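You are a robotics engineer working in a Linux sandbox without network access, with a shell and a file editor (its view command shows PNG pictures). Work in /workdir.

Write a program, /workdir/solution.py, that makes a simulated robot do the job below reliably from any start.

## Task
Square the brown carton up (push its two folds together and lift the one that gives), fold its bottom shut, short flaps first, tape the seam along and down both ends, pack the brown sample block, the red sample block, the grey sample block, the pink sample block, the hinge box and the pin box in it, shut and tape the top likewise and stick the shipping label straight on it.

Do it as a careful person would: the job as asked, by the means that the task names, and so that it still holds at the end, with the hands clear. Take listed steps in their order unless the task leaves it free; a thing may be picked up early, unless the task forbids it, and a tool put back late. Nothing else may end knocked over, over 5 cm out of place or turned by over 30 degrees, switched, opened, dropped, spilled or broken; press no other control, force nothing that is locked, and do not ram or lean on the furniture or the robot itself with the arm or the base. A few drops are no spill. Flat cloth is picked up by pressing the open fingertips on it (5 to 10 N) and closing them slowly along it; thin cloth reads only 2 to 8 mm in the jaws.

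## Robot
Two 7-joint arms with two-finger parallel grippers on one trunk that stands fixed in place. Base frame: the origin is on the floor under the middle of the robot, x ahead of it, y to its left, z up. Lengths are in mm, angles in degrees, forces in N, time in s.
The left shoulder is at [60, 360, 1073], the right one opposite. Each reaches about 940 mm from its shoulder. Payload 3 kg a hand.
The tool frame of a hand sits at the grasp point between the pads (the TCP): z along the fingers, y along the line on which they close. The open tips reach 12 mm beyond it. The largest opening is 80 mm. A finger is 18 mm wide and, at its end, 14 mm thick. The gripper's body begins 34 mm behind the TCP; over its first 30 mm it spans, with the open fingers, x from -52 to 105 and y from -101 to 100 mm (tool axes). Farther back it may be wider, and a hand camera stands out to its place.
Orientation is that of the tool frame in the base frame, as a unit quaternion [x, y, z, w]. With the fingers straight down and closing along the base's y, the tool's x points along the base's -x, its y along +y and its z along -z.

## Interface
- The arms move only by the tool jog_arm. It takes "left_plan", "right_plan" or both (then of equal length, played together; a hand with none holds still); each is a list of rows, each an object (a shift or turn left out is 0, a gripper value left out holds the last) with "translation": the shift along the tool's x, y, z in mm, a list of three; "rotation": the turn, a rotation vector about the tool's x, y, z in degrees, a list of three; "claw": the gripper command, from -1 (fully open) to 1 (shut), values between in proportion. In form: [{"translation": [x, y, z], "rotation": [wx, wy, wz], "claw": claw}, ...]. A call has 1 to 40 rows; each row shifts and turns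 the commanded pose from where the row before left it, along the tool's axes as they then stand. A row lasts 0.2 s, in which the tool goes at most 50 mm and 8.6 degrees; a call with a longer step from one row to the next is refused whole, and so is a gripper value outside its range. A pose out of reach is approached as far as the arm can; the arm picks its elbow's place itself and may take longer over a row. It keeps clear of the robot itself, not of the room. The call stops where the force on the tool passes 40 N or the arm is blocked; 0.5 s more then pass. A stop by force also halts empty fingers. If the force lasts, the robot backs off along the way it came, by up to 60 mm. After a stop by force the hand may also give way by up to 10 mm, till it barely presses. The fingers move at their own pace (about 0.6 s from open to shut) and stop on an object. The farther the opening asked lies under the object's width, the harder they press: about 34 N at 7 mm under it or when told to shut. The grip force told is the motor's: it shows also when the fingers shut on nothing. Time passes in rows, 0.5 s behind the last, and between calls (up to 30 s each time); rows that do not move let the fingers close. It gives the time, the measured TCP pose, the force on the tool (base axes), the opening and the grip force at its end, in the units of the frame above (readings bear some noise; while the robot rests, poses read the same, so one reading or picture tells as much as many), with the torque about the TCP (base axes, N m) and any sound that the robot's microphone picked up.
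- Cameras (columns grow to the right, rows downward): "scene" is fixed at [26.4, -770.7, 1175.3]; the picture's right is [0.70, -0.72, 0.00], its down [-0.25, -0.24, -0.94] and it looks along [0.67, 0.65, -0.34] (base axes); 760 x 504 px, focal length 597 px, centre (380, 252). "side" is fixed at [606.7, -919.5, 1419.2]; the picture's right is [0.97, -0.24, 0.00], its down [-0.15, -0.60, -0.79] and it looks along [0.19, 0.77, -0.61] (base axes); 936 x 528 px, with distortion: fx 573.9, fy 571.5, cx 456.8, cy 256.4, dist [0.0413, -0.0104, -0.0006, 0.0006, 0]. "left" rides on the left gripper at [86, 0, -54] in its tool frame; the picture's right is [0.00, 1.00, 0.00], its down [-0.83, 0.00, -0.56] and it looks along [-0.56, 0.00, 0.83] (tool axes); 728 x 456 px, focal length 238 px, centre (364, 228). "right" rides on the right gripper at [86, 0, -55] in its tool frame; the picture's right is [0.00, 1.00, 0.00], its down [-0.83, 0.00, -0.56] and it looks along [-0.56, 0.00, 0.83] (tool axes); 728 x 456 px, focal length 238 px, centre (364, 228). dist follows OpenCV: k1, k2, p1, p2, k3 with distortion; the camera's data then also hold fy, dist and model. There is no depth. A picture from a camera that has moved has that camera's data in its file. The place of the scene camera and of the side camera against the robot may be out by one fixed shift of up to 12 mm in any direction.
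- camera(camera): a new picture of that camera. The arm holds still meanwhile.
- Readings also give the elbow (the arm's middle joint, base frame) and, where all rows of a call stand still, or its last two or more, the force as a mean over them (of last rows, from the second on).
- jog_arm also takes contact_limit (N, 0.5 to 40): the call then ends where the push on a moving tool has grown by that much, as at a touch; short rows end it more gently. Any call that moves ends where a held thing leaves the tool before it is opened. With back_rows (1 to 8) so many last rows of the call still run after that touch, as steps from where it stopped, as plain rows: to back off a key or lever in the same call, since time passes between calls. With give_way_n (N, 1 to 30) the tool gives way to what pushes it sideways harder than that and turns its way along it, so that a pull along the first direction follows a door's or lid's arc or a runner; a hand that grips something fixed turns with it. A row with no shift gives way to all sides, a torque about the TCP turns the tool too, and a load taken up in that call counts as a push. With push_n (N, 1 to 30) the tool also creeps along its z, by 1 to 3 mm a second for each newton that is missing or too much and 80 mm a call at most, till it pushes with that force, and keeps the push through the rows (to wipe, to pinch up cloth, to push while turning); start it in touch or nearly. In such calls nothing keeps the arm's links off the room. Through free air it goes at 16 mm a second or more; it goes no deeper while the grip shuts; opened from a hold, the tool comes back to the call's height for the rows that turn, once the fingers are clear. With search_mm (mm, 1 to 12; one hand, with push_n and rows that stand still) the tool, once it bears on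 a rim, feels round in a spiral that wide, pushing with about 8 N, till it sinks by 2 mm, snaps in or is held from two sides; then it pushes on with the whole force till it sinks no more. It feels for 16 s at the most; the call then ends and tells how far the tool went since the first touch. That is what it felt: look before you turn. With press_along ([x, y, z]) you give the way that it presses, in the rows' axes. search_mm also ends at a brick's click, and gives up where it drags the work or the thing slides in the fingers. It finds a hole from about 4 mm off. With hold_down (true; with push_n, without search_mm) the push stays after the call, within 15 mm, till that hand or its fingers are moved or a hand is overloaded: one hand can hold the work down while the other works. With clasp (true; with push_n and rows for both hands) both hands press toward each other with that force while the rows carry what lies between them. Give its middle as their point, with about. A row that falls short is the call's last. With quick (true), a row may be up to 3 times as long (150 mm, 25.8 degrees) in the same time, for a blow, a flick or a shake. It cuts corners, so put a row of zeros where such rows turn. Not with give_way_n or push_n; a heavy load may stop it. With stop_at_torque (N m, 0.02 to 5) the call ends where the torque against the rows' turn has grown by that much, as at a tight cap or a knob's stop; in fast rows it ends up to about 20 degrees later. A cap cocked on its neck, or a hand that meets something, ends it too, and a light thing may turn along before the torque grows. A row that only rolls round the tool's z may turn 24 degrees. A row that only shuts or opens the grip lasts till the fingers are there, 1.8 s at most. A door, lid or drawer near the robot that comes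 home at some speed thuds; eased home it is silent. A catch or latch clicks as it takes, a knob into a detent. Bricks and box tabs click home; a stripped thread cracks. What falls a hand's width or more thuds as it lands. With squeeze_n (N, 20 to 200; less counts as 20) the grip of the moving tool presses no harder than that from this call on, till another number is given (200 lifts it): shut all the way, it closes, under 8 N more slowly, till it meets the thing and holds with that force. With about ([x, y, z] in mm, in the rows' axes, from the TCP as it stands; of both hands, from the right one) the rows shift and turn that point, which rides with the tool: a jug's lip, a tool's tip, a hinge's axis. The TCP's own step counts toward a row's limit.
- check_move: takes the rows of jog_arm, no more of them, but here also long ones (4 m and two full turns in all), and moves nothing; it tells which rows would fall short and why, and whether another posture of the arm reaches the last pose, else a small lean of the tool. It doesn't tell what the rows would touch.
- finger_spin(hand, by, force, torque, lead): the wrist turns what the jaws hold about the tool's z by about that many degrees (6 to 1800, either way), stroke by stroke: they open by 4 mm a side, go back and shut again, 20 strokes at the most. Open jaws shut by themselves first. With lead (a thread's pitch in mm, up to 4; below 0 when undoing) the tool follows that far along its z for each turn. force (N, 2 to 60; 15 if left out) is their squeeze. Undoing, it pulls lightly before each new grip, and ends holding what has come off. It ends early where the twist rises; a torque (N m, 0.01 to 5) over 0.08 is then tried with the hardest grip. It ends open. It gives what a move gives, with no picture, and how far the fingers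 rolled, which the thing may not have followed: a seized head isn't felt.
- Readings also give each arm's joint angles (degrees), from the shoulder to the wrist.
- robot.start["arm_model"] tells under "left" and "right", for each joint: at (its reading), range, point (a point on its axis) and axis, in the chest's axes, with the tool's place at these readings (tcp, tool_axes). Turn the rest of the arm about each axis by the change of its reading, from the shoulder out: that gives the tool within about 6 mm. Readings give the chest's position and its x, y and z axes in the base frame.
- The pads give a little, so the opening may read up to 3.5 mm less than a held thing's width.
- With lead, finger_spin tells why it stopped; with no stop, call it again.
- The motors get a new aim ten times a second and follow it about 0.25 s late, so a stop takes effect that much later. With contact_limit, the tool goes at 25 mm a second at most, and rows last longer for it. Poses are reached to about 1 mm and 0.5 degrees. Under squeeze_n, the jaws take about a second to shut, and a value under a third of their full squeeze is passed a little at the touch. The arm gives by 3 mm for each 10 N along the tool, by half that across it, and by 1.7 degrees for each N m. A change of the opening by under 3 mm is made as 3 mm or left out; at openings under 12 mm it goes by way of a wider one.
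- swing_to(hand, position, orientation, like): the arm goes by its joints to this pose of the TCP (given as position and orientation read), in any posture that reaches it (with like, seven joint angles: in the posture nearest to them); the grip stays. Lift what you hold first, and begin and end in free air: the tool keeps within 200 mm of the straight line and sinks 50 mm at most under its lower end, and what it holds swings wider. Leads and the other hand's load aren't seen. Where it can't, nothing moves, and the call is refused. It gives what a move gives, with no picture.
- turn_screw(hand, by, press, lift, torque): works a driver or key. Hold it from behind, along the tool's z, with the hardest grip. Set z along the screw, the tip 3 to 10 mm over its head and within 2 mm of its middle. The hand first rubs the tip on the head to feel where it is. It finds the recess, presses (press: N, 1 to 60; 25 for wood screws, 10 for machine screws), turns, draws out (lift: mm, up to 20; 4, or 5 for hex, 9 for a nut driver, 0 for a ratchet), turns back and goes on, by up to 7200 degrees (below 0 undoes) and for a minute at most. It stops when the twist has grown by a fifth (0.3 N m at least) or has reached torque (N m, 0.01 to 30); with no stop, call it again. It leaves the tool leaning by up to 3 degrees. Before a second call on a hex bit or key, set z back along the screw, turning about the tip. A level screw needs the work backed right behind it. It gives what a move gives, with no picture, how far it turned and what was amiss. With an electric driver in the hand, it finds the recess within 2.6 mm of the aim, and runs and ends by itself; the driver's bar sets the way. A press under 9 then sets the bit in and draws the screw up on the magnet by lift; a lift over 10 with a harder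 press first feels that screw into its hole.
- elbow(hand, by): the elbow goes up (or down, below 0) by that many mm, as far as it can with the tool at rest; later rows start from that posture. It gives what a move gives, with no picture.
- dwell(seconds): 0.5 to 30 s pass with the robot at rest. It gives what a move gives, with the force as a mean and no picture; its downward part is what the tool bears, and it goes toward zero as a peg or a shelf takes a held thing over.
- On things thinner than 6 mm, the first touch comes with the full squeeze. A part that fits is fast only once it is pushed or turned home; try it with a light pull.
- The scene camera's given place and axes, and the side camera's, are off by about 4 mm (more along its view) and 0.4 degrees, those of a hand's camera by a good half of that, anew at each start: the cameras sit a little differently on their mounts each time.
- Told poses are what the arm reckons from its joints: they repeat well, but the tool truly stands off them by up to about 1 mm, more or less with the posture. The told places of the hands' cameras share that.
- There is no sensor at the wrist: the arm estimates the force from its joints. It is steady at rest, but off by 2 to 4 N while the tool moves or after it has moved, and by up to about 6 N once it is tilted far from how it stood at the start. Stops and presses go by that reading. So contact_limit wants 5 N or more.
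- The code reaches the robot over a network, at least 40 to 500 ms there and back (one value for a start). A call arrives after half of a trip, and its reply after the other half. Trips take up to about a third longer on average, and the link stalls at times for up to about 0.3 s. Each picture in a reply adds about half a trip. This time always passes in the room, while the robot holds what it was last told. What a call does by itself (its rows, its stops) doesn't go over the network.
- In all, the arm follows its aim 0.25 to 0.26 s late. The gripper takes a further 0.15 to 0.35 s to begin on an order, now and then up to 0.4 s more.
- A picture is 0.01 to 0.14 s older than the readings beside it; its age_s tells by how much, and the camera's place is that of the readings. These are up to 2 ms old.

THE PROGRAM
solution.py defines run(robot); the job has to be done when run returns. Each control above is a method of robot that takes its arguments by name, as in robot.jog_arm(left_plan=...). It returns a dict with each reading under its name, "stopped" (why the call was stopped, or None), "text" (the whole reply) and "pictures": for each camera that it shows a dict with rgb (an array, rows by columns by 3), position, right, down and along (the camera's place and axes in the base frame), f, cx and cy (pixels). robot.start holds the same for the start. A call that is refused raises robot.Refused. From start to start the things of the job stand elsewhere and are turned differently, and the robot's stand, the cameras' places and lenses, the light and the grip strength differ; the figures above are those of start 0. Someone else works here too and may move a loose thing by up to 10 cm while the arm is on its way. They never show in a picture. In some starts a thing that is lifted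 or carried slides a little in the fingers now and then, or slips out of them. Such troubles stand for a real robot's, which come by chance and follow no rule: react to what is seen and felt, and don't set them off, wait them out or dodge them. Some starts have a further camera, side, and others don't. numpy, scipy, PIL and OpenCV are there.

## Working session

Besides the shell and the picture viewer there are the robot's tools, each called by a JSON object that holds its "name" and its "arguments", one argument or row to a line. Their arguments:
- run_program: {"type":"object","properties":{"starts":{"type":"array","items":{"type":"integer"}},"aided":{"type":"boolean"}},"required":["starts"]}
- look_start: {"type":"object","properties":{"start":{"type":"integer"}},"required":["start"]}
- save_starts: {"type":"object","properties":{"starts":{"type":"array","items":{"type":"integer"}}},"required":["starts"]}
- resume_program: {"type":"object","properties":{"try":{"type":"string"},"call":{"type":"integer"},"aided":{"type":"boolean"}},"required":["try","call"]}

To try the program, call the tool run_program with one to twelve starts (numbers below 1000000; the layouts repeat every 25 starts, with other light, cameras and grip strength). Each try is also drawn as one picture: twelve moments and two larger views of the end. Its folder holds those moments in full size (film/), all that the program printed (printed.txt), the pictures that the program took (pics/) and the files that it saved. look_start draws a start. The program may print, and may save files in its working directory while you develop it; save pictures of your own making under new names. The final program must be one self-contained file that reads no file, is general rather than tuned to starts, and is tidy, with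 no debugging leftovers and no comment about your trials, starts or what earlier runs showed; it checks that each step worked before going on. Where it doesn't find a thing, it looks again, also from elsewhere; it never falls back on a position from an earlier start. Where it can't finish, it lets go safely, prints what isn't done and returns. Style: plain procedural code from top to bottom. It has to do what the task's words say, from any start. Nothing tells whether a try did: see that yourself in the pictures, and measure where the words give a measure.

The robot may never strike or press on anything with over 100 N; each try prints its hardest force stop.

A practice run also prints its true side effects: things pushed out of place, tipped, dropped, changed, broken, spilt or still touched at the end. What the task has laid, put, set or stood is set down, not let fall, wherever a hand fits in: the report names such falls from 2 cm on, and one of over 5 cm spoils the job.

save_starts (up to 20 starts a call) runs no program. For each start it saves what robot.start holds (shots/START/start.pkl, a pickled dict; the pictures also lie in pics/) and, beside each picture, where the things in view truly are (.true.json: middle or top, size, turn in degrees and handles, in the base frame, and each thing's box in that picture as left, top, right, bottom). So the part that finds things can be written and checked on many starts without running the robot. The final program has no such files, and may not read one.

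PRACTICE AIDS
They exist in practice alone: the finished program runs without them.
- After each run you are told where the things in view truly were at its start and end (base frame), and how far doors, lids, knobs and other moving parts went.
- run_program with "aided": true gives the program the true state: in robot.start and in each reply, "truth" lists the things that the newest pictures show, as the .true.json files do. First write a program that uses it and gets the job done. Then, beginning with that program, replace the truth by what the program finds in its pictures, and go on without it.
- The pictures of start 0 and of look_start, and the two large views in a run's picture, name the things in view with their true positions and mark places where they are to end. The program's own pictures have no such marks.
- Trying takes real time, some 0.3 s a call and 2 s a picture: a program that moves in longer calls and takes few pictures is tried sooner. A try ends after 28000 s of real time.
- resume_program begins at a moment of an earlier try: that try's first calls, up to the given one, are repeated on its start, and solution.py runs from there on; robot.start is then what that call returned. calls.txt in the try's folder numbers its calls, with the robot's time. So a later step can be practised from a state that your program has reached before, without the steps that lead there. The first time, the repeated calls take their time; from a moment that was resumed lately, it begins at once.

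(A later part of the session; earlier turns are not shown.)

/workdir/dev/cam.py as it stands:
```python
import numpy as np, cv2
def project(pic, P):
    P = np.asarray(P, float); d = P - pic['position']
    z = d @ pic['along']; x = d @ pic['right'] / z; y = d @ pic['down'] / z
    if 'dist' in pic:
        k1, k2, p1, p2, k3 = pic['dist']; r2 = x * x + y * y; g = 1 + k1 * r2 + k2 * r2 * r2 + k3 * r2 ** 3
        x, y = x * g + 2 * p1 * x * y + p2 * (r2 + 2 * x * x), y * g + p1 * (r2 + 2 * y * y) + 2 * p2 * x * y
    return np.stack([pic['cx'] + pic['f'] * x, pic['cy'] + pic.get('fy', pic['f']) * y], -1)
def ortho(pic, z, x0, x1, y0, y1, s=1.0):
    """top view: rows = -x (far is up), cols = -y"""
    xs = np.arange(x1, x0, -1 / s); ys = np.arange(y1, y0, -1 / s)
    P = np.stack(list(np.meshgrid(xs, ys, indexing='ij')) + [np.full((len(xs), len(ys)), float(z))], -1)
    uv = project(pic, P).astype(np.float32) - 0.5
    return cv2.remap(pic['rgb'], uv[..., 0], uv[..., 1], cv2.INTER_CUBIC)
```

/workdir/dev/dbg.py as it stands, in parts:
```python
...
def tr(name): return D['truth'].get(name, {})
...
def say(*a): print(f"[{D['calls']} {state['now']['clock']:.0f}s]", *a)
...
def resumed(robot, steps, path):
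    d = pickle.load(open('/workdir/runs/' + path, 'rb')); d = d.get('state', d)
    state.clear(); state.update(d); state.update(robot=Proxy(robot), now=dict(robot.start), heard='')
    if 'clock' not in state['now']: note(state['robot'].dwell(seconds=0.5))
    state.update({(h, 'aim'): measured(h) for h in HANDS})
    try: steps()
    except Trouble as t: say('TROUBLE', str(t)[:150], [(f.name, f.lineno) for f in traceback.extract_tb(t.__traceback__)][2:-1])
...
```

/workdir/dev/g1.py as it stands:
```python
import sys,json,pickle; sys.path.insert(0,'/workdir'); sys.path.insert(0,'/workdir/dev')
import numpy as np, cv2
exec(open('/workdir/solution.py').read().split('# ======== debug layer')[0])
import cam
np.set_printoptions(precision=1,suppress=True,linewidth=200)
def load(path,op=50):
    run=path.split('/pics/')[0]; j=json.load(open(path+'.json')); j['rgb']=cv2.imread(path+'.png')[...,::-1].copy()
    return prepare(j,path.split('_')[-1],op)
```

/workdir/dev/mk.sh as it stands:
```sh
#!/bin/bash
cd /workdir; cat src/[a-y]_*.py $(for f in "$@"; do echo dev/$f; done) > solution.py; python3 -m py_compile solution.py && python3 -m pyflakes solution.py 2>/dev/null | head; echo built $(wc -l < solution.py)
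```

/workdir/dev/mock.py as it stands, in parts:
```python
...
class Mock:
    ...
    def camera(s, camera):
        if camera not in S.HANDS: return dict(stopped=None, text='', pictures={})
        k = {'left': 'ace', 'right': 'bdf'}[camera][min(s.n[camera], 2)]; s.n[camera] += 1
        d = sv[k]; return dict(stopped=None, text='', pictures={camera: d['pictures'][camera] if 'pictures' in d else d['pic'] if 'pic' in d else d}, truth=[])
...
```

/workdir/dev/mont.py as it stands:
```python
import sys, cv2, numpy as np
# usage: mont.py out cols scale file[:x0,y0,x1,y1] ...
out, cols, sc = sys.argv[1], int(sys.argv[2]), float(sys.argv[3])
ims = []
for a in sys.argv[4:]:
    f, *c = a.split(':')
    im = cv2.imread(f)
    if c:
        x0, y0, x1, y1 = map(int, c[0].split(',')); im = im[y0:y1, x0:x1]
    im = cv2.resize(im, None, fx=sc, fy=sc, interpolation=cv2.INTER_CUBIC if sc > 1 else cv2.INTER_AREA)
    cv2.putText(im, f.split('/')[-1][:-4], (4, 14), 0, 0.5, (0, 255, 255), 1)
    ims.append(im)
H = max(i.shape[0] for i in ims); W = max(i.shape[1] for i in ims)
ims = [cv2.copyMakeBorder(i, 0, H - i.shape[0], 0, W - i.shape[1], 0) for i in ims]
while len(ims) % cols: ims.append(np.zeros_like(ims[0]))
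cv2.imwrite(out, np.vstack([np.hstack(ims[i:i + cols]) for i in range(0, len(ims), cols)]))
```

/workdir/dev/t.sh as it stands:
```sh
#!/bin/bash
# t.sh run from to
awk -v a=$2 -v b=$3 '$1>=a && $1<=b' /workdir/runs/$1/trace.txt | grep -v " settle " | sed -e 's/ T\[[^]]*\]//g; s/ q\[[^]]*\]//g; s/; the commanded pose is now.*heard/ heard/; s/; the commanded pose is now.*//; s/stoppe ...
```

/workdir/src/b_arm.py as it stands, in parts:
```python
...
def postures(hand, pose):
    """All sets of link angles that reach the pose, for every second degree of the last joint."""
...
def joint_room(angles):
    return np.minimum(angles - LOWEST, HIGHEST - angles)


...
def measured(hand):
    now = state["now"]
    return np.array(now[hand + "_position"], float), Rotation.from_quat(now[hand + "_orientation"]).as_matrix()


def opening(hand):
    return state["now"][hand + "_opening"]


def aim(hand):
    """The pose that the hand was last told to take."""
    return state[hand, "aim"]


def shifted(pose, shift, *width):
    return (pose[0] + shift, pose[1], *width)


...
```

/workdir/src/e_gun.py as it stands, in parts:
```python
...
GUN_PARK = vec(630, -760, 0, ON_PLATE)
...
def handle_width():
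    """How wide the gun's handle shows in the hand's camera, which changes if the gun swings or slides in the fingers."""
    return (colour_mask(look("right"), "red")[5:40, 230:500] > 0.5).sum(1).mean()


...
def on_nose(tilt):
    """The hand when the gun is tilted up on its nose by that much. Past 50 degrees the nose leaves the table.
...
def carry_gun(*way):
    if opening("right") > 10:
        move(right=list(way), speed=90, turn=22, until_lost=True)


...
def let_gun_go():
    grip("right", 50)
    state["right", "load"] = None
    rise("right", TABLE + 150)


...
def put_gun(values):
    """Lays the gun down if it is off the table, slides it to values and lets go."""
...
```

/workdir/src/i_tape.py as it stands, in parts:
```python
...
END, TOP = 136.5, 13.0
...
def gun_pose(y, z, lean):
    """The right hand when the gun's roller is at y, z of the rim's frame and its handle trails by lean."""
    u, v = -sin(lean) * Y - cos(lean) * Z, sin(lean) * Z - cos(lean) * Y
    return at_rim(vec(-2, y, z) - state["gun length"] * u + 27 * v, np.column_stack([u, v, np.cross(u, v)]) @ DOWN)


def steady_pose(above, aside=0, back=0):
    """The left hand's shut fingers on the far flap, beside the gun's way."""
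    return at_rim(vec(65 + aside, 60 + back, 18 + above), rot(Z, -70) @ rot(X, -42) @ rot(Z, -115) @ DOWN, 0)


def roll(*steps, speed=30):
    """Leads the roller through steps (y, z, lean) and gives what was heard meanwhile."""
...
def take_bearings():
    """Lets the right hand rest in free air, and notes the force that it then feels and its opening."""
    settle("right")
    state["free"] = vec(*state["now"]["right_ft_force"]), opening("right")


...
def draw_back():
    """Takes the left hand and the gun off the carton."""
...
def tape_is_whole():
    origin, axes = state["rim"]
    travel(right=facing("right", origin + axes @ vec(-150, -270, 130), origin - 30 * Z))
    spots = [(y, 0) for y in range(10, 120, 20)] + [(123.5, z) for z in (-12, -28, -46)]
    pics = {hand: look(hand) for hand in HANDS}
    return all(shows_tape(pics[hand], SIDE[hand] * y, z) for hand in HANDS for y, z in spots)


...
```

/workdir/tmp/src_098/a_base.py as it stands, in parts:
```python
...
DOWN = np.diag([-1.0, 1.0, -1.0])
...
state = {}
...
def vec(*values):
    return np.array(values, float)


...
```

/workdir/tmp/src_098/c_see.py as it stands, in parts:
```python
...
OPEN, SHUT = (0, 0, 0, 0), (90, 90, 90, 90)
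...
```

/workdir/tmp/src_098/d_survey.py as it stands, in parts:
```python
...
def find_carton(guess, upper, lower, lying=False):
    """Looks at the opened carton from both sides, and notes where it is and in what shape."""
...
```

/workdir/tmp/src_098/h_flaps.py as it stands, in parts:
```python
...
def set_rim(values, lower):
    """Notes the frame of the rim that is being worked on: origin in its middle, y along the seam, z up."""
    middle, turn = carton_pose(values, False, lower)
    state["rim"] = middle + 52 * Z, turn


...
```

```bash
cd /workdir && bash dev/t.sh 102_start223 44 112 170 | grep -v "find_carton" | cut -c1-170
```

```text
44 330.0 roll [670, -256, 1120] F[1.1, -1.1, 9.2] o22.0  heard: rip
45 331.6 roll [654, -245, 1119] F[-0.3, -0.7, 7.8] o22.0  heard: rip
46 333.2 roll [637, -233, 1120] F[-0.8, 1.0, 9.7] o22.0  heard: rip
47 335.3 roll [610, -216, 1116] F[-0.7, -0.5, 4.3] o22.0  heard: rip
48 343.7 roll [455, -112, 1035] F[-1.5, 1.2, -6.5] o22.0  
50 346.0 roll [460, -116, 1036] F[-1.9, 2.7, -5.7] o22.0  
51 347.0 roll [462, -116, 1036] F[-3.6, 4.0, -4.5] o22.0  
52 348.0 roll [463, -118, 1036] F[-4.6, 4.5, -3.8] o22.4  heard: rip
53 349.2 roll [464, -118, 1024] F[-3.5, 2.1, -3.8] o22.4  
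54 350.8 roll [465, -119, 1004] F[-4.0, 2.5, -4.0] o22.4  
55 353.0 roll [467, -120, 1004] F[-3.6, 1.8, -3.9] o22.8  
56 355.1 roll [469, -121, 1004] F[-4.3, 1.5, -3.2] o23.2  
57 357.3 roll [470, -122, 1004] F[-3.5, 1.9, -5.1] o23.6  
58 361.1 roll [503, -143, 1031] F[-8.5, 4.8, 0.5] o23.6  
59 363.4 roll [498, -141, 1029] F[0.0, 0.4, -3.6] o23.9  
60 369.0 roll [505, -146, 1036] F[-2.2, -1.2, -5.0] o23.9  
61 371.3 roll [499, -142, 1034] F[0.4, -0.6, -3.5] o23.9  
62 376.9 roll [505, -147, 1040] F[-0.9, 0.1, -4.6] o23.6  
63 379.1 roll [499, -142, 1039] F[0.0, -0.4, -4.4] o23.6  heard: snap
64 380.4 draw_back [688, -152, 976] F[-2.9, -0.2, 1.5] o0.0  
65 383.8 draw_back [612, 93, 1116] F[-3.6, 0.0, 1.2] o0.0  
66 388.7 lift_gun_off [754, -314, 1197] F[-2.8, 1.1, -4.2] o22.0  
67 397.3 carry_gun [692, -599, 903] F[-1.1, -0.2, -4.0] o22.0  
68 399.0 carry_gun [679, -607, 862] F[-0.6, -0.9, -2.0] o0.0  6 (right hand): LEFT
69 400.4 let_gun_go [679, -607, 862] F[-0.6, -0.7, -2.0] o50.2  
70 401.4 let_gun_go [679, -607, 890] F[-1.8, -1.7, -0.5] o50.2  
74 410.3 tape_is_whole [767, -438, 1051] F[-0.5, -1.5, -1.6] o50.2  
77 412.6 back_off [767, -438, 1080] F[-1.9, -0.6, -0.1] o50.2  
82 420.2 carry_between_hands [571, -179, 981] F[-1.5, 0.1, 0.5] o59.7 | [813, -335, 982] F[-0.3, -1.8, -1.5] o60.4  
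83 422.5 carry_between_hands [571, -179, 911] F[-0.7, -0.5, -0.4] o59.7 | [812, -336, 912] F[-1.2, -0.5, -1.6] o60.4  
85 425.2 carry_between_hands [580, -186, 916] F[-7.4, 5.5, -1.1] o60.0 | [802, -334, 919] F[7.1, -8.8, -3.1] o60.4  
86 427.2 carry_between_hands [587, -181, 916] F[-6.7, 7.0, 0.5] o59.7 | [783, -362, 918] F[3.2, -9.7, -2.1] o60.4  
87 428.8 carry_between_hands [572, -168, 912] F[0.1, -0.9, 0.4] o59.7 | [797, -372, 912] F[-2.2, 0.0, -1.6] o60.4  
88 429.7 carry_between_hands [557, -154, 982] F[-0.4, -1.3, 0.3] o59.7 | [812, -386, 982] F[0.0, -1.3, -0.6] o60.4  
92 437.0 hold_flaps_shut [615, -205, 1025] F[-1.1, -0.5, 0.3] o35.7 | [720, -335, 1021] F[-1.5, -0.8, -0.3] o0.0  
94 441.0 hold_flaps_shut [613, -208, 953] F[-0.7, -1.7, 0.6] o35.7 | [721, -335, 948] F[-2.0, -1.5, 1.7] o0.0  
95 443.2 hold_flaps_shut [721, -334, 943] F[-5.5, -0.2, 13.5] o0.0  
96 445.4 hold_flaps_shut [612, -209, 943] F[-2.6, 1.7, 14.5] o35.7  
97 447.8 hold_flaps_shut [750, -361, 1046] F[-2.3, -1.6, -1.7] o0.0  
98 449.7 hold_flaps_shut [692, -442, 1130] F[-0.5, -1.2, 0.0] o0.0  
101 455.4 find_gun [661, -760, 921] F[-1.8, 0.0, -0.9] o49.8  
103 458.2 find_gun [716, -508, 921] F[-2.5, -1.6, -2.4] o49.8  
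105 462.1 close_on_gun [672, -569, 852] F[-3.1, 0.3, -1.4] o49.8  
106 463.1 close_on_gun [672, -568, 807] F[-0.7, -0.9, -2.0] o49.8  
107 465.1 close_on_gun [673, -568, 772] F[-3.0, -1.7, -1.9] o49.8  
108 467.0 close_on_gun [673, -568, 772] F[-1.3, -2.1, 0.1] o22.0  
110 473.7 carry_gun [721, -580, 976] F[-2.0, -0.6, -5.5] o22.0  
112 479.5 carry_gun [748, -395, 1146] F[-1.2, 0.7, -5.5] o22.0  
```

```bash
cd /workdir && cat dev/wall2.py; ls runs/102_start223/pics | tr '\n' ' ' | cut -c1-1500
```

```text
# wall2.py out run ... : second end wall, from the left picture taken in tape_is_whole
import sys, pickle, glob; exec(open('/workdir/dev/g1.py').read())
ims = []
for run in sys.argv[2:]:
    L=[l.split() for l in open(run+'/trace.txt')]
    lefts=sorted(glob.glob(run+'/pics/*_left.json'))
    for k in [int(w[0]) for w in L if w[2]=='tape_is_whole']:
        f=max(f for f in glob.glob(run+'/carton*.pkl') if int(f[-7:-4])<=k); d=pickle.load(open(f,'rb'))
        m,R=carton_pose(d['v'],False,d['lower']); p=d['pics'][0]
        z, x = np.mgrid[62:-62:-0.5, -45:45:0.5]
        px = project(p, m + np.stack([x, np.full(x.shape, 123.5), z], -1) @ R.T).astype(np.float32)
        im = cv2.remap(p['rgb'][...,::-1].copy(), px[..., 0], px[..., 1], cv2.INTER_CUBIC); im = np.uint8(np.clip(im * (150 / im.mean((0, 1)).max()), 0, 255))
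        for j in range(0, 101, 10): cv2.line(im, (0, 20 + 2 * j), (12 if j % 50 else 30, 20 + 2 * j), (255, 255, 255), 1)
        cv2.putText(im, run[-3:] + ' %d'%k, (40, 12), 0, 0.4, (255, 255, 0), 1); ims.append(im)
while len(ims) % 6: ims.append(0 * ims[0])
cv2.imwrite(sys.argv[1], np.vstack([np.hstack(ims[i:i + 6]) for i in range(0, len(ims), 6)]))
146_right.json 146_right.png 155_left.json 155_left.png 156_right.json 156_right.png 158_right.json 158_right.png 164_right.json 164_right.png 168_right.json 168_right.png 170_right.json 170_right.png 227_left.json 227_left.png 228_right.json 228_right.png 231_left.json 231_left.png 232_right.json 232_right.png 236_left.json 236_left.png 237_right.json 237_right.png 247_left.json 247_left.png 248_right.json 248_right.png 256_left.json 256_left.png 257_right.json 257_right.png 259_right.json 259_right.png 262_right.json 262_right.png 267_right.json 267_right.png 269_right.json 269_right.png 271_right.json 271_right.png 325_left.json 325_left.png 326_right.json 326_right.png 328_left.json 328_left.png 329_right.json 329_right.png 333_left.json 333_left.png 334_right.json 334_right.png 342_left.json 342_left.png 343_right.json 343_right.png 345_right.json 345_right.png 351_right.json 351_right.png 354_right.json 354_right.png 356_right.json 356_right.png 410_left.json 410_left.png 411_right.json 411_right.png 413_left.json 413_left.png 414_right.json 414_right.png 418_left.json 418_left.png 419_right.json 419_right.png 427_left.json 427_left.png 428_right.json 428_right.png 430_right.json 430_right.png 436_right.json 436_right.png 442_right.json 442_right.png 444_right.json 444_right.png 449_right.json 449_right.png 451_right.json 451_right.png 454_right.json 454_right.png 507_left.json 507_left.png 508_right.json 508_right.png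 510_left.json 510_left.png 511_right.json 511_right
```

```bash
cd /workdir && python3 dev/wall2.py tmp/w.png runs/102_start223 && python3 dev/wall1.py tmp/w1.png runs/102_start223 && python3 dev/mont.py tmp/m.png 1 1.3 tmp/w.png tmp/w1.png; grep -n "LEFT\|thud" runs/102_start223/trace.txt | cut -c1-250
```

```text
(no output)
```

View /workdir/tmp/m.png

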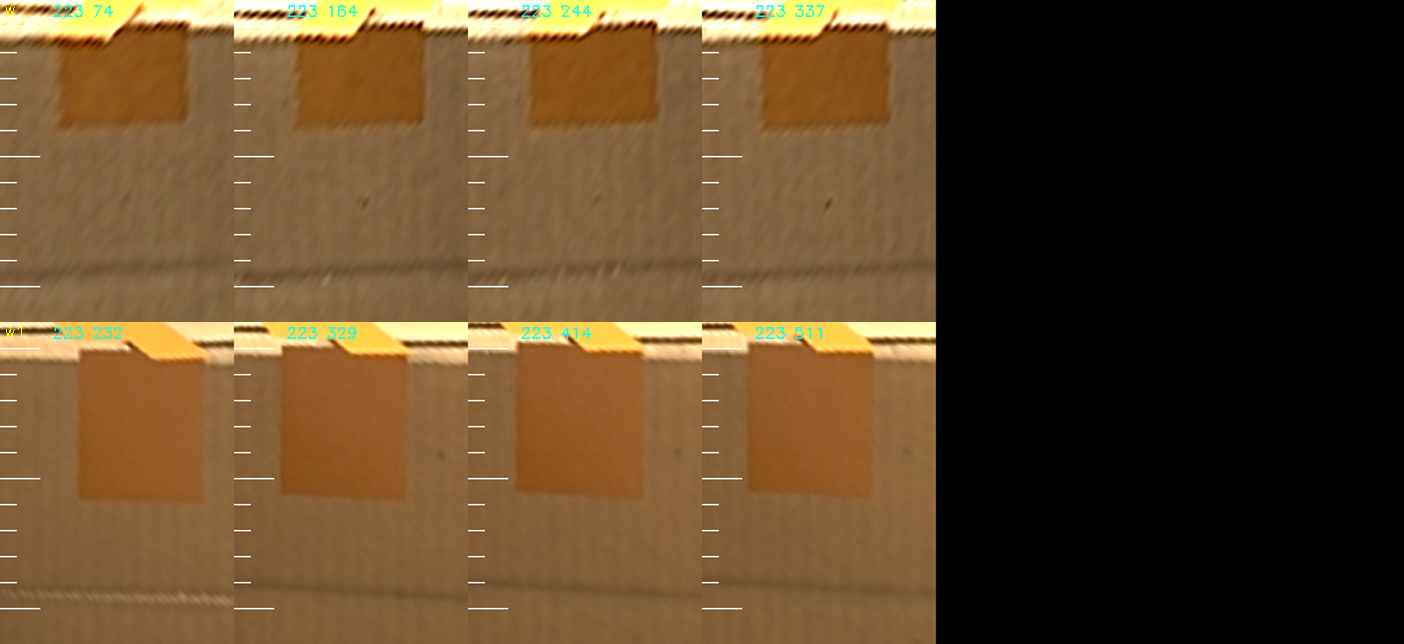

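```bash
cd /workdir
cat dev/g1.py | head -20; cat > dev/w4.py <<'E'
exec(open('/workdir/dev/g1.py').read())
import pickle
state["gun length"]=175
for lower in (OPEN,SHUT):
  for dy in (-5,0,5):
    set_rim(vec(685,-270,48+dy,90,90,90,90,90),lower)
    out=[]
    for lean in (56,62,68,74,80):
        P=gun_pose(136,-35,lean); f=postures('right',P); 
        f=f[f[:,4]>40] if len(f) else f
        r=joint_room(f).min(1) if len(f) else vec(0)
        out.append(f"{lean}:{r.max():.0f} {np.round(f[r.argmax()]).astype(int) if len(f) else ''}")
    print(lower,dy,*out)
print(gun_pose(136,-35,70)[0], steady_pose(-10)[0])
E
python3 dev/w4.py; grep "^5[0-4] " runs/102_start223/trace.txt | cut -c1-200; grep -n "def gun_shape" -A22 src/c_see.py
```

```text
import sys,json,pickle; sys.path.insert(0,'/workdir'); sys.path.insert(0,'/workdir/dev')
import numpy as np, cv2
exec(open('/workdir/solution.py').read().split('# ======== debug layer')[0])
import cam
np.set_printoptions(precision=1,suppress=True,linewidth=200)
def load(path,op=50):
    run=path.split('/pics/')[0]; j=json.load(open(path+'.json')); j['rgb']=cv2.imread(path+'.png')[...,::-1].copy()
    return prepare(j,path.split('_')[-1],op)
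(0, 0, 0, 0) -5 56:5 [ -70   40   92 -152  159  131  -38] 62:5 [ -66   49   87 -152  159  131  -54] 68:6 [ -64   59   82 -151  158  132  -70] 74:7 [ -63   67   79 -151  157  132  -84] 80:10 [ -62   74   75 -150  154  133  -96]
(0, 0, 0, 0) 0 56:15 [ -78   36   97 -155  149  133  -28] 62:14 [ -73   40   92 -155  150  132  -40] 68:14 [ -69   47   86 -155  150  132  -54] 74:15 [ -67   53   82 -155  149  132  -66] 80:16 [ -65   62   77 -154  148  133  -80]
(0, 0, 0, 0) 5 56:21 [ -80   63   92 -153  143  151  -46] 62:20 [ -78   65   88 -154  144  150  -56] 68:20 [ -76   69   85 -154  144  149  -68] 74:20 [ -75   74   81 -154  144  150  -80] 80:21 [ -74   78   77 -153  143  150  -90]
(90, 90, 90, 90) -5 56:16 [ -63   69   72 -147  148  134  -62] 62:17 [ -62   75   70 -147  147  134  -74] 68:19 [ -61   78   68 -146  145  133  -82] 74:20 [ -58   77   65 -146  144  129  -86] 80:22 [ -55   76   62 -146  142  126  -90]
(90, 90, 90, 90) 0 56:23 [ -65   61   73 -150  141  135  -50] 62:24 [ -65   67   71 -150  140  136  -62] 68:25 [ -64   74   68 -149  139  137  -74] 74:25 [ -62   74   65 -149  137  135  -80] 80:26 [ -58   72   62 -148  136  131  -84]
(90, 90, 90, 90) 5 56:24 [ -74   73   75 -150  133  149  -54] 62:24 [ -72   74   72 -150  132  147  -62] 68:23 [ -70   73   69 -151  131  144  -68] 74:23 [ -68   76   66 -150  130  143  -76] 80:24 [ -65   73   63 -150  128  138  -80]
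[451.2 -96.3 894.7] [ 676.2 -182.   852.5]
50 346.0 roll [460, -116, 1036] F[-1.9, 2.7, -5.7] T[0.5, -0.06, 0.11] o22.0 q[-23, -21, 45, 164, 143, 73, -26]  
51 347.0 roll [462, -116, 1036] F[-3.6, 4.0, -4.5] T[0.53, 0.15, 0.16] o22.0 q[-24, -20, 44, 164, 143, 73, -26]  
52 348.0 roll [463, -118, 1036] F[-4.6, 4.5, -3.8] T[0.62, 0.13, 0.04] o22.4 q[-24, -20, 44, 164, 142, 73, -26]  heard: rip
53 349.2 roll [464, -118, 1024] F[-3.5, 2.1, -3.8] T[0.44, 0.05, 0.24] o22.4 q[-25, -17, 45, 163, 142, 74, -29]  
54 350.8 roll [465, -119, 1004] F[-4.0, 2.5, -4.0] T[0.57, 0.06, 0.23] o22.4 q[-26, -11, 45, 163, 142, 75, -34]  
231:def gun_shape(values, posture):
232-    """The red parts of the tape gun, by the middle of its handle; x runs toward the roller.
233-
234-    After a slip it may lie on its back, with the side plate over most of the roll's hub, or stand on its roll.
235-    """
236-    if posture == ON_ROLL:
237-        return placed([cuboid((-59, -16, -11), (71, 16, 11)) @ rot(Y, 21) + 32 * Z], *values)
238-    if posture == ON_BACK:
239-        hub = disc((130, -27, 51), 36)
240-        return placed([cuboid((-59, -12, 9), (71, 10, 37)), hub[hub[:, 1] < -37]], *values)
241-    return placed([cuboid((-59, -10, 15), (71, 12, 43)), disc((130, 27, 53), 36)], *values)
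242-
243-
244-def see_gun(pic):
245-    """Finds the tape gun: x, y, yaw and posture."""
246-    mask = colour_mask(pic, "red")
247-    area = (500, 1000, -1000, -380)
248-    red = from_above(pic, (2 * mask - 1) * pic["free"], TABLE + 45, area, 4)
249-    tape = from_above(pic, (2 * colour_mask(pic, "brown") - 1) * pic["free"], TABLE + 80, area, 4)
250-    handle = [(1.5, -62, 62, -11, 11), (-1.5, -80, 62, -35, 35)]
251-    patterns = {ON_PLATE: [(red, handle + [(1, 104, 156, 1, 53)])],
252-                ON_BACK: [(red, handle + [(0.5, 112, 148, -60, -40), (-0.5, 104, 156, -30, 10)])],
253-                ON_ROLL: [(red, handle), (tape, [(0.9, 90, 160, -18, 18)])]}
```

```bash
cd /workdir && cp dev/x1.py dev/x2.py && cat > dev/x1.py <<'E'

def where():
    o, A = state['rim']; p, R = measured('right'); G = A.T @ R @ DOWN; u, v = G[:, 0], G[:, 1]
    r = A.T @ (p - o) + state['gun length'] * u - 27 * v
    return vec(r[1], r[2], np.degrees(np.arctan2(-u[1], -u[2])))
def step(*steps, pic=False, **kw):
    h = roll(*steps, **kw); n = state['now']
    if pic: state['robot'].camera(camera='scene')
    say(vec(*steps[-1]), where(), 'F', (vec(*n['right_ft_force']) - state['free'][0]) @ state['rim'][1], 'o', n['right_opening'], h.split())
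    return h
def run(robot):
    def steps():
        d = pickle.load(open('/workdir/runs/102_start223/carton009.pkl', 'rb'))
        state['carton'] = d['v']; set_rim(d['v'], OPEN); state['gun length'] = 176.3; state['right', 'load'] = GUN_PARK
        L = 74
        say(where())
        roll((125, TOP + 3, 5), (135, TOP + 3, 35), (END + 7, 6, 56), (END + 7, -12, L))
        take_bearings(); say(state['now']['right_joint angles'])
        wall = END
        while 'rip' not in step((wall + 1, -12, L), (wall, -14, L)) and wall > END - 10: wall -= 2
        for z in range(-18, -55, -4): step((wall - 1, z, L))
        for lean in (65, 56, 50, 45, 42, 39, 36):
            if 'snap' in step((wall - 1.5, -50, lean), speed=20): break
        draw_back(); put_gun(GUN_PARK)
        set_rim(find_carton(state["carton"], SHUT, OPEN), OPEN)
        say(tape_is_whole())
    resumed(robot, steps, '102_start223/carton009.pkl')
E
bash dev/mk.sh dbg.py x1.py; sed -n 160,168p runs/102_start223/calls.txt
```

```text
built 1933
160 328.4 s jog_arm
161 330.0 s jog_arm
162 331.6 s jog_arm
163 333.2 s jog_arm
164 335.3 s jog_arm
165 343.7 s jog_arm
166 344.8 s dwell
167 346.0 s jog_arm
168 347.0 s jog_arm
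```

{"name": "resume_program", "arguments": {
  "try": "102_start223",
  "call": 164,
  "aided": true
}}

```text
start 223: the program ran to its end; ended at 404 s after 37 calls; force stops 0; side effects: none; picture: runs/103_start223/film.png
truly, at the start (base frame, mm): brown carton middle [765.0, -216.0, 742.0], turned -90.0 degrees; sample block middle [649.0, 92.0, 751.0], turned -85.0 degrees; brown carton inside top [720.0, -216.0, 828.0], turned -90.0 degrees; sample block middle [725.0, 97.0, 751.0], turned -74.0 degrees; sample block middle [736.0, 212.0, 751.0], turned 95.0 degrees; sample block middle [723.0, -18.0, 751.0], turned 82.0 degrees; hinge box middle [631.0, 192.0, 756.0], turned 66.0 degrees; pin box middle [851.0, 167.0, 756.0], turned 33.0 degrees; shipping label middle [806.0, 10.0, 815.0], turned -90.0 degrees; brown carton front bottom flap middle [671.0, -216.0, 742.0], turned to 0.0 degrees (shut 90.0, open 0.0); brown carton left bottom flap middle [675.0, -181.0, 749.0], turned to 0.0 degrees (shut 90.0, open 0.0); brown carton back bottom flap middle [670.0, -386.0, 752.0], turned to 0.0 degrees (shut 90.0, open 0.0); brown carton right bottom flap middle [674.0, -421.0, 745.0], turned to -0.0 degrees (shut 90.0, open 0.0); brown carton left wall middle [765.0, -181.0, 749.0], turned to 2.0 degrees (shut 90.0, open 0.0); brown carton back wall middle [764.0, -386.0, 752.0], turned to 178.0 degrees (shut 90.0, open 0.0); brown carton right wall middle [764.0, -421.0, 745.0], turned to 2.0 degrees (shut 90.0, open 0.0)
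truly, at the end (base frame, mm): brown carton middle [640.0, -326.0, 876.0], turned -33.0 degrees; sample block middle [649.0, 92.0, 751.0], turned -85.0 degrees; brown carton inside top [687.0, -253.0, 921.0], turned -33.0 degrees; sample block middle [725.0, 97.0, 751.0], turned -74.0 degrees; sample block middle [736.0, 212.0, 751.0], turned 95.0 degrees; sample block middle [656.0, 300.0, 751.0], turned 180.0 degrees; hinge box middle [631.0, 192.0, 756.0], turned 66.0 degrees; pin box middle [851.0, 167.0, 756.0], turned 33.0 degrees; shipping label middle [806.0, 10.0, 815.0], turned -90.0 degrees; brown carton right bottom flap middle [757.0, -297.0, 922.0], turned to 91.2 degrees (shut 90.0, open 0.0); brown carton right wall middle [792.0, -322.0, 876.0], turned to 87.7 degrees (shut 90.0, open 0.0); brown carton front bottom flap middle [663.0, -290.0, 927.0], turned to 90.2 degrees (shut 90.0, open 0.0); brown carton back bottom flap middle [716.0, -220.0, 927.0], turned to 90.3 degrees (shut 90.0, open 0.0); brown carton left bottom flap middle [623.0, -213.0, 923.0], turned to 90.3 degrees (shut 90.0, open 0.0); brown carton right top flap middle [792.0, -322.0, 787.0], turned to 0.2 degrees (shut 90.0, open 0.0); brown carton back wall middle [740.0, -184.0, 876.0], turned to 92.3 degrees (shut 90.0, open 0.0)
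truly, parts that move: brown carton front bottom flap turns from 90 (shut) to 0 (open) degrees: 0 at the start, 0 to 90.3 on the way, 90.2 at the end; brown carton left bottom flap turns from 90 (shut) to 0 (open) degrees: 0 at the start, -0.5 to 171.8 on the way, 90.3 at the end; brown carton back bottom flap turns from 90 (shut) to 0 (open) degrees: 0 at the start, -3 to 90.3 on the way, 90.3 at the end; brown carton right bottom flap turns from 90 (shut) to 0 (open) degrees: -0 at the start, -0 to 172 on the way, 91.2 at the end; brown carton left wall turns from 90 (shut) to 0 (open) degrees: 2 at the start, 2 to 93.4 on the way, 87.7 at the end; brown carton back wall turns from 90 (shut) to 0 (open) degrees: 178 at the start, 86.6 to 178 on the way, 92.3 at the end; brown carton right wall turns from 90 (shut) to 0 (open) degrees: 2 at the start, 2 to 93.4 on the way, 87.7 at the end; brown carton right top flap turns from 90 (shut) to 0 (open) degrees: -0 at the start, -0 to 0.2 on the way, 0.2 at the end
[0 335s] [120.6  11.9  -1.8]
[3 347s] [-27.1, -14.5, 53.8, 166.8, 149.1, 76.5, -52.8]
[4 348s] [136.5 -14.   74. ] [138.1 -15.4  73.7] F [-0.5  3.5  0.4] o 22.0 []
[5 349s] [134.5 -14.   74. ] [136.6 -14.7  73.6] F [-0.2  4.9  0.3] o 22.0 ['rip']
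[6 350s] [133.5 -18.   74. ] [135.8 -19.3  73.5] F [-0.2  5.3  1.3] o 22.4 []
[7 351s] [133.5 -22.   74. ] [134.7 -23.4  73.5] F [0.2 4.7 0.6] o 22.4 []
[8 352s] [133.5 -26.   74. ] [134.9 -27.2  73.6] F [-0.3  3.7  0.8] o 22.4 []
[9 353s] [133.5 -30.   74. ] [134.7 -31.3  73.6] F [-0.3  4.1  0.9] o 22.4 ['rip']
[10 353s] [133.5 -34.   74. ] [134.9 -35.1  73.6] F [0.6 3.9 1.5] o 22.4 []
[11 354s] [133.5 -38.   74. ] [134.7 -39.6  73.5] F [0.2 4.9 0.6] o 22.4 []
[12 355s] [133.5 -42.   74. ] [134.5 -43.3  73.6] F [-0.6  4.5  1.2] o 22.4 []
[13 356s] [133.5 -46.   74. ] [134.5 -46.3  73.7] F [-0.1  3.6  0.7] o 22.4 []
[14 356s] [133.5 -50.   74. ] [134.4 -50.7  73.6] F [-0.4  3.5 -0.8] o 22.4 []
[15 357s] [133.5 -54.   74. ] [134.5 -54.7  73.6] F [-0.8  3.7 -1.6] o 22.4 []
[16 360s] [133. -50.  65.] [132.7 -48.7  65.4] F [ 1.4  1.7 -1.3] o 22.4 []
[17 361s] [133. -50.  56.] [132.3 -49.2  56.2] F [-1.2  0.3  0.1] o 22.8 []
[18 363s] [133. -50.  50.] [132.7 -49.8  50.2] F [ 0.3  0.6 -0.6] o 22.8 []
[19 364s] [133. -50.  45.] [132.2 -48.8  45.1] F [-0.4  0.6 -0.2] o 22.8 []
[20 366s] [133. -50.  42.] [132.8 -49.4  42. ] F [ 1.4 -0.3  0.4] o 22.8 []
[21 367s] [133. -50.  39.] [132.3 -49.1  39.2] F [-0.4 -0.  -0.5] o 22.8 []
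[22 368s] [133. -50.  36.] [132.1 -49.6  36.2] F [ 0.4  0.6 -2.2] o 22.8 []
[34 400s] carton [ 690.2 -253.9   56.9   87.4   87.2   90.1   87.7   90. ] q0.85 err[-0.3  1.5  1. ] yaw-33.0 bbf90 bw92 fbf90 lbf90 ltf-0 lw88 rbf91 rw88
[37 403s] True
```

```bash
cd /workdir; bash dev/t.sh 103_start223 20 37 200; python3 dev/wall2.py tmp/w.png runs/103_start223 runs/101_start222; python3 -c "
import cv2; im=cv2.imread('/workdir/tmp/w.png'); cv2.imwrite('/workdir/tmp/w.png', im[:, :360])"
```

```text
20 365.6 roll [491, -137, 1029] F[0.2, 1.1, -3.5] o22.8  
21 366.8 roll [498, -141, 1034] F[-1.0, -0.2, -4.4] o22.8  
22 368.0 roll [505, -146, 1038] F[-1.1, 0.8, -6.1] o22.8  
23 369.2 draw_back [687, -152, 970] F[-2.0, -0.1, 1.8] o0.0  
24 372.4 draw_back [610, 91, 1112] F[-2.5, -2.0, 0.9] o0.0  
25 373.8 lift_gun_off [472, -125, 1039] F[-1.1, -0.9, -6.3] o22.4  
26 379.3 lift_gun_off [756, -315, 1196] F[0.2, 0.7, -4.6] o22.0  heard: snap
27 387.9 carry_gun [693, -598, 902] F[-0.8, -0.3, -3.8] o22.0  
28 391.5 carry_gun [665, -617, 792] F[-2.5, -2.2, -1.2] o0.0  14 (right hand): LEFT
29 392.3 carry_gun [611, 93, 1117] F[-2.2, -1.7, 2.1] o0.0  
30 393.7 let_gun_go [665, -617, 792] F[-2.1, -1.8, -1.1] o50.2  
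31 395.1 let_gun_go [665, -617, 891] F[-2.4, -2.6, -0.1] o50.2  
32 400.3 find_carton [624, -29, 1142] F[-0.7, -1.1, 0.0] o0.0 | [624, -499, 1142] F[-1.0, 0.1, -0.6] o50.2  
35 403.3 tape_is_whole [765, -434, 1051] F[-3.4, -2.0, -1.7] o50.2  
```

View /workdir/tmp/w.png

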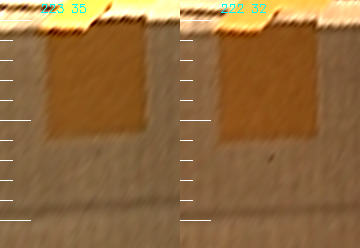

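```bash
cd /workdir
grep -c "" runs/102_start223/trace.txt; grep "LEFT\|thud" runs/102_start223/trace.txt runs/101_start222/trace.txt | sed 's/q\[[^]]*\]//' | cut -c1-260; grep -h "lift_gun_off" runs/098_start22[23]/trace.txt runs/098_start206/trace.txt | sed 's/q\[[^]]*\]//;s/T\[[^]]*\]//' | cut -c1-140; python3 -c "
import json
print([t for t in json.load(open('/workdir/shots/0/pics/000_side.true.json')) if 'gun' in str(t)])" 2>&1 | cut -c1-900; ls shots/0/pics
```

```text
289
331 781.6 lift_gun_off [490, -109, 1028] F[3.7, -1.5, -6.0]  o23.2   
332 787.4 lift_gun_off [758, -312, 1187] F[2.9, -0.9, -5.8]  o22.1   heard: snap
417 987.6 lift_gun_off [493, -114, 1028] F[4.0, -0.4, -5.3]  o23.0   
418 993.4 lift_gun_off [753, -326, 1187] F[3.1, 0.1, -5.9]  o22.1   heard: snap
502 1193.6 lift_gun_off [493, -112, 1029] F[4.4, 0.0, -5.2]  o23.2   
503 1199.4 lift_gun_off [753, -329, 1188] F[3.0, 0.0, -5.7]  o22.1   heard: snap
737 1285.1 lift_gun_off [759, -320, 1186] F[-1.1, 1.3, -3.3]  o22.0   heard: snap
148 304.9 lift_gun_off [488, -102, 1027] F[1.4, 1.2, -4.2]  o22.5   
149 310.5 lift_gun_off [761, -315, 1190] F[0.6, 0.7, -3.8]  o22.0   
235 480.8 lift_gun_off [485, -110, 1026] F[0.0, 1.8, -3.6]  o22.5   
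236 486.5 lift_gun_off [755, -327, 1189] F[0.5, 1.2, -4.4]  o22.0   
542 1064.2 lift_gun_off [498, -101, 946] F[1.3, -0.4, -4.5]  o23.2   
543 1069.8 lift_gun_off [755, -319, 1106] F[1.5, 1.4, -3.9]  o22.0   heard: snap
614 1218.4 lift_gun_off [496, -104, 943] F[1.0, 0.5, -3.8]  o22.5   
615 1224.2 lift_gun_off [768, -318, 1109] F[1.0, 0.7, -3.2]  o22.0   
[]
000_left.json
000_left.png
000_left.true.json
000_right.json
000_right.png
000_right.true.json
000_scene.json
000_scene.png
000_scene.true.json
000_side.json
000_side.png
000_side.true.json
```

```bash
cd /workdir
cat > dev/x1.py <<'E'

def where():
    o, A = state['rim']; p, R = measured('right'); G = A.T @ R @ DOWN; u, v = G[:, 0], G[:, 1]
    r = A.T @ (p - o) + state['gun length'] * u - 27 * v
    return vec(r[1], r[2], np.degrees(np.arctan2(-u[1], -u[2])))
def step(*steps, pic=False, **kw):
    h = roll(*steps, **kw); n = state['now']
    if pic: state['robot'].camera(camera='scene')
    say(vec(*steps[-1]), where(), 'F', (vec(*n['right_ft_force']) - state['free'][0]) @ state['rim'][1], 'o', n['right_opening'], h.split())
    return h
def inhand(tag):
    w = handle_width(); g = tr('red tape gun'); p, R = measured('right'); n = state['now']
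    say(tag, round(w), (R @ DOWN).T @ (np.array(g['centre']) - p) if g and g['at'] > n['clock'] - 1 else None, 'z', round(p[2] - aim('right')[0][2], 1), 'F', n['right_ft_force'], 'T', (R @ DOWN).T @ n['right_ft_torque'] * 100, n['right_opening'])
def run(robot):
    def steps():
        d = pickle.load(open('/workdir/runs/102_start223/carton009.pkl', 'rb'))
        state['carton'] = d['v']; set_rim(d['v'], OPEN); state['gun length'] = 176.3; state['right', 'load'] = GUN_PARK
        L = 72
        roll((125, TOP + 3, 5), (135, TOP + 3, 35), (END + 7, 6, 56), (END + 7, -12, L))
        take_bearings()
        wall = END
        while 'rip' not in step((wall + 1, -12, L), (wall, -14, L)) and wall > END - 10: wall -= 2
        step((wall - 1, -20, L), (wall - 1, -40, L))
        step((wall + 1, -42, 52))
        for deeper in range(1, 14, 2):
            if 'snap' in step((wall - deeper + 2, -42, 46), (wall - deeper, -42, 38), speed=20): break
        draw_back()
        inhand('up'); print(tr('red tape gun'))
        carry_gun(shifted(on_nose(90), 100 * Z))
        for t in (90, 70, 60, 50, 40, 30, 20, 10, 0, 10, 20, 30, 40, 50, 60, 70, 90, 60, 50, 40, 30, 20, 10, 0):
            carry_gun(on_nose(t)); inhand(t)
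            if opening('right') < 10: break
        let_gun_go()
        set_rim(find_carton(state["carton"], SHUT, OPEN), OPEN)
        say(tape_is_whole())
    resumed(robot, steps, '102_start223/carton009.pkl')
E
bash dev/mk.sh dbg.py x1.py
```

```text
built 1942
```

{"name": "resume_program", "arguments": {
  "try": "102_start223",
  "call": 164,
  "aided": true
}}

```text
start 223: the program ran to its end; ended at 400 s after 31 calls; force stops 0; side effects: none; picture: runs/104_start223/film.png
truly, at the start (base frame, mm): brown carton middle [765.0, -216.0, 742.0], turned -90.0 degrees; sample block middle [649.0, 92.0, 751.0], turned -85.0 degrees; brown carton inside top [720.0, -216.0, 828.0], turned -90.0 degrees; sample block middle [725.0, 97.0, 751.0], turned -74.0 degrees; sample block middle [736.0, 212.0, 751.0], turned 95.0 degrees; sample block middle [723.0, -18.0, 751.0], turned 82.0 degrees; hinge box middle [631.0, 192.0, 756.0], turned 66.0 degrees; pin box middle [851.0, 167.0, 756.0], turned 33.0 degrees; shipping label middle [806.0, 10.0, 815.0], turned -90.0 degrees; brown carton front bottom flap middle [671.0, -216.0, 742.0], turned to 0.0 degrees (shut 90.0, open 0.0); brown carton left bottom flap middle [675.0, -181.0, 749.0], turned to 0.0 degrees (shut 90.0, open 0.0); brown carton back bottom flap middle [670.0, -386.0, 752.0], turned to 0.0 degrees (shut 90.0, open 0.0); brown carton right bottom flap middle [674.0, -421.0, 745.0], turned to -0.0 degrees (shut 90.0, open 0.0); brown carton left wall middle [765.0, -181.0, 749.0], turned to 2.0 degrees (shut 90.0, open 0.0); brown carton back wall middle [764.0, -386.0, 752.0], turned to 178.0 degrees (shut 90.0, open 0.0); brown carton right wall middle [764.0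, -421.0, 745.0], turned to 2.0 degrees (shut 90.0, open 0.0)
truly, at the end (base frame, mm): brown carton middle [638.0, -322.0, 876.0], turned -33.0 degrees; sample block middle [649.0, 92.0, 751.0], turned -85.0 degrees; brown carton inside top [685.0, -249.0, 921.0], turned -33.0 degrees; sample block middle [725.0, 97.0, 751.0], turned -74.0 degrees; sample block middle [736.0, 212.0, 751.0], turned 95.0 degrees; sample block middle [656.0, 300.0, 751.0], turned 180.0 degrees; hinge box middle [631.0, 192.0, 756.0], turned 66.0 degrees; pin box middle [851.0, 167.0, 756.0], turned 33.0 degrees; shipping label middle [806.0, 10.0, 815.0], turned -90.0 degrees; brown carton right bottom flap middle [755.0, -292.0, 922.0], turned to 91.2 degrees (shut 90.0, open 0.0); brown carton right wall middle [790.0, -317.0, 876.0], turned to 87.7 degrees (shut 90.0, open 0.0); brown carton front bottom flap middle [661.0, -286.0, 927.0], turned to 90.2 degrees (shut 90.0, open 0.0); brown carton back bottom flap middle [714.0, -216.0, 927.0], turned to 90.3 degrees (shut 90.0, open 0.0); brown carton left bottom flap middle [621.0, -210.0, 923.0], turned to 90.3 degrees (shut 90.0, open 0.0); brown carton right top flap middle [789.0, -316.0, 787.0], turned to 1.5 degrees (shut 90.0, open 0.0); red tape gun middle [717.0, -465.0, 769.0], turned -128.0 degrees
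truly, parts that move: brown carton front bottom flap turns from 90 (shut) to 0 (open) degrees: 0 at the start, 0 to 90.3 on the way, 90.2 at the end; brown carton left bottom flap turns from 90 (shut) to 0 (open) degrees: 0 at the start, 0 to 90.4 on the way, 90.3 at the end; brown carton back bottom flap turns from 90 (shut) to 0 (open) degrees: 0 at the start, 0 to 90.3 on the way, 90.3 at the end; brown carton right bottom flap turns from 90 (shut) to 0 (open) degrees: -0 at the start, -0 to 91.3 on the way, 91.2 at the end; brown carton left wall turns from 90 (shut) to 0 (open) degrees: 2 at the start, 2 to 87.7 on the way, 87.7 at the end; brown carton back wall turns from 90 (shut) to 0 (open) degrees: 178 at the start, 92.3 to 178 on the way, 92.3 at the end; brown carton right wall turns from 90 (shut) to 0 (open) degrees: 2 at the start, 2 to 87.7 on the way, 87.7 at the end; brown carton left top flap turns from 90 (shut) to 0 (open) degrees: -0.1 at the start, -0.1 to -0.1 on the way, -0.1 at the end
[4 348s] [136.5 -14.   72. ] [137.7 -15.4  71.8] F [-0.8  3.2  0.4] o 22.0 []
[5 349s] [134.5 -14.   72. ] [135.4 -15.3  71.7] F [-1.4  4.6  0.9] o 22.4 ['rip']
[6 351s] [133.5 -40.   72. ] [134.6 -40.6  71.8] F [-1.8  4.2 -0.3] o 22.4 []
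[7 354s] [135.5 -42.   52. ] [134.9 -41.5  52.1] F [-0.6  0.9  0.2] o 22.4 []
[8 357s] [133.5 -42.   38. ] [131.8 -40.7  38.5] F [ 0.1 -0.  -1.7] o 22.4 []
[9 360s] [131.5 -42.   38. ] [130.5 -41.3  38.3] F [-0.3  2.1  1.5] o 22.4 []
[10 364s] [129.5 -42.   38. ] [129.3 -41.5  38.2] F [0.7 1.9 0.3] o 22.8 ['snap']
[15 375s] up 130 [39.6 17.2 -3.1] z 1.2 F [-1.2, 0.0, -5.2] T [-20.8  33.1   4.2] 22.0
{'name': 'red tape gun', 'centre': [772.0, -321.0, 1157.0], 'size': [307.0, 125.0, 58.0], 'yaw': -103.0, 'tilt': 89, 'foot_top_z': [1003.0, 1311.0], 'handles': [[758.0, -310.0, 1251.0]], 'at': 375.2}
[18 381s] 90 129 [39.6 16.8 -2.9] z 0.6 F [-1.1, 0.9, -5.7] T [-33.   53.9  -1.9] 22.0
[20 383s] 70 130 [39.8 17.1 -2.8] z 1.2 F [-0.7, -0.5, -3.6] T [-25.   40.8  18.9] 22.0
[23 386s] 60 0 [  77.9  -46.9 -185. ] z -0.1 F [-0.7, -2.0, -0.3] T [-29.2  40.5  35.1] 0.0
[28 397s] carton [ 688.4 -250.1   57.8   87.2   86.8   91.1   80.7   90. ] q0.86 err[0.7 0.8 1. ] yaw-33.0 bbf90 bw92 fbf90 lbf90 lw88 rbf91 rw88
[31 400s] False
```

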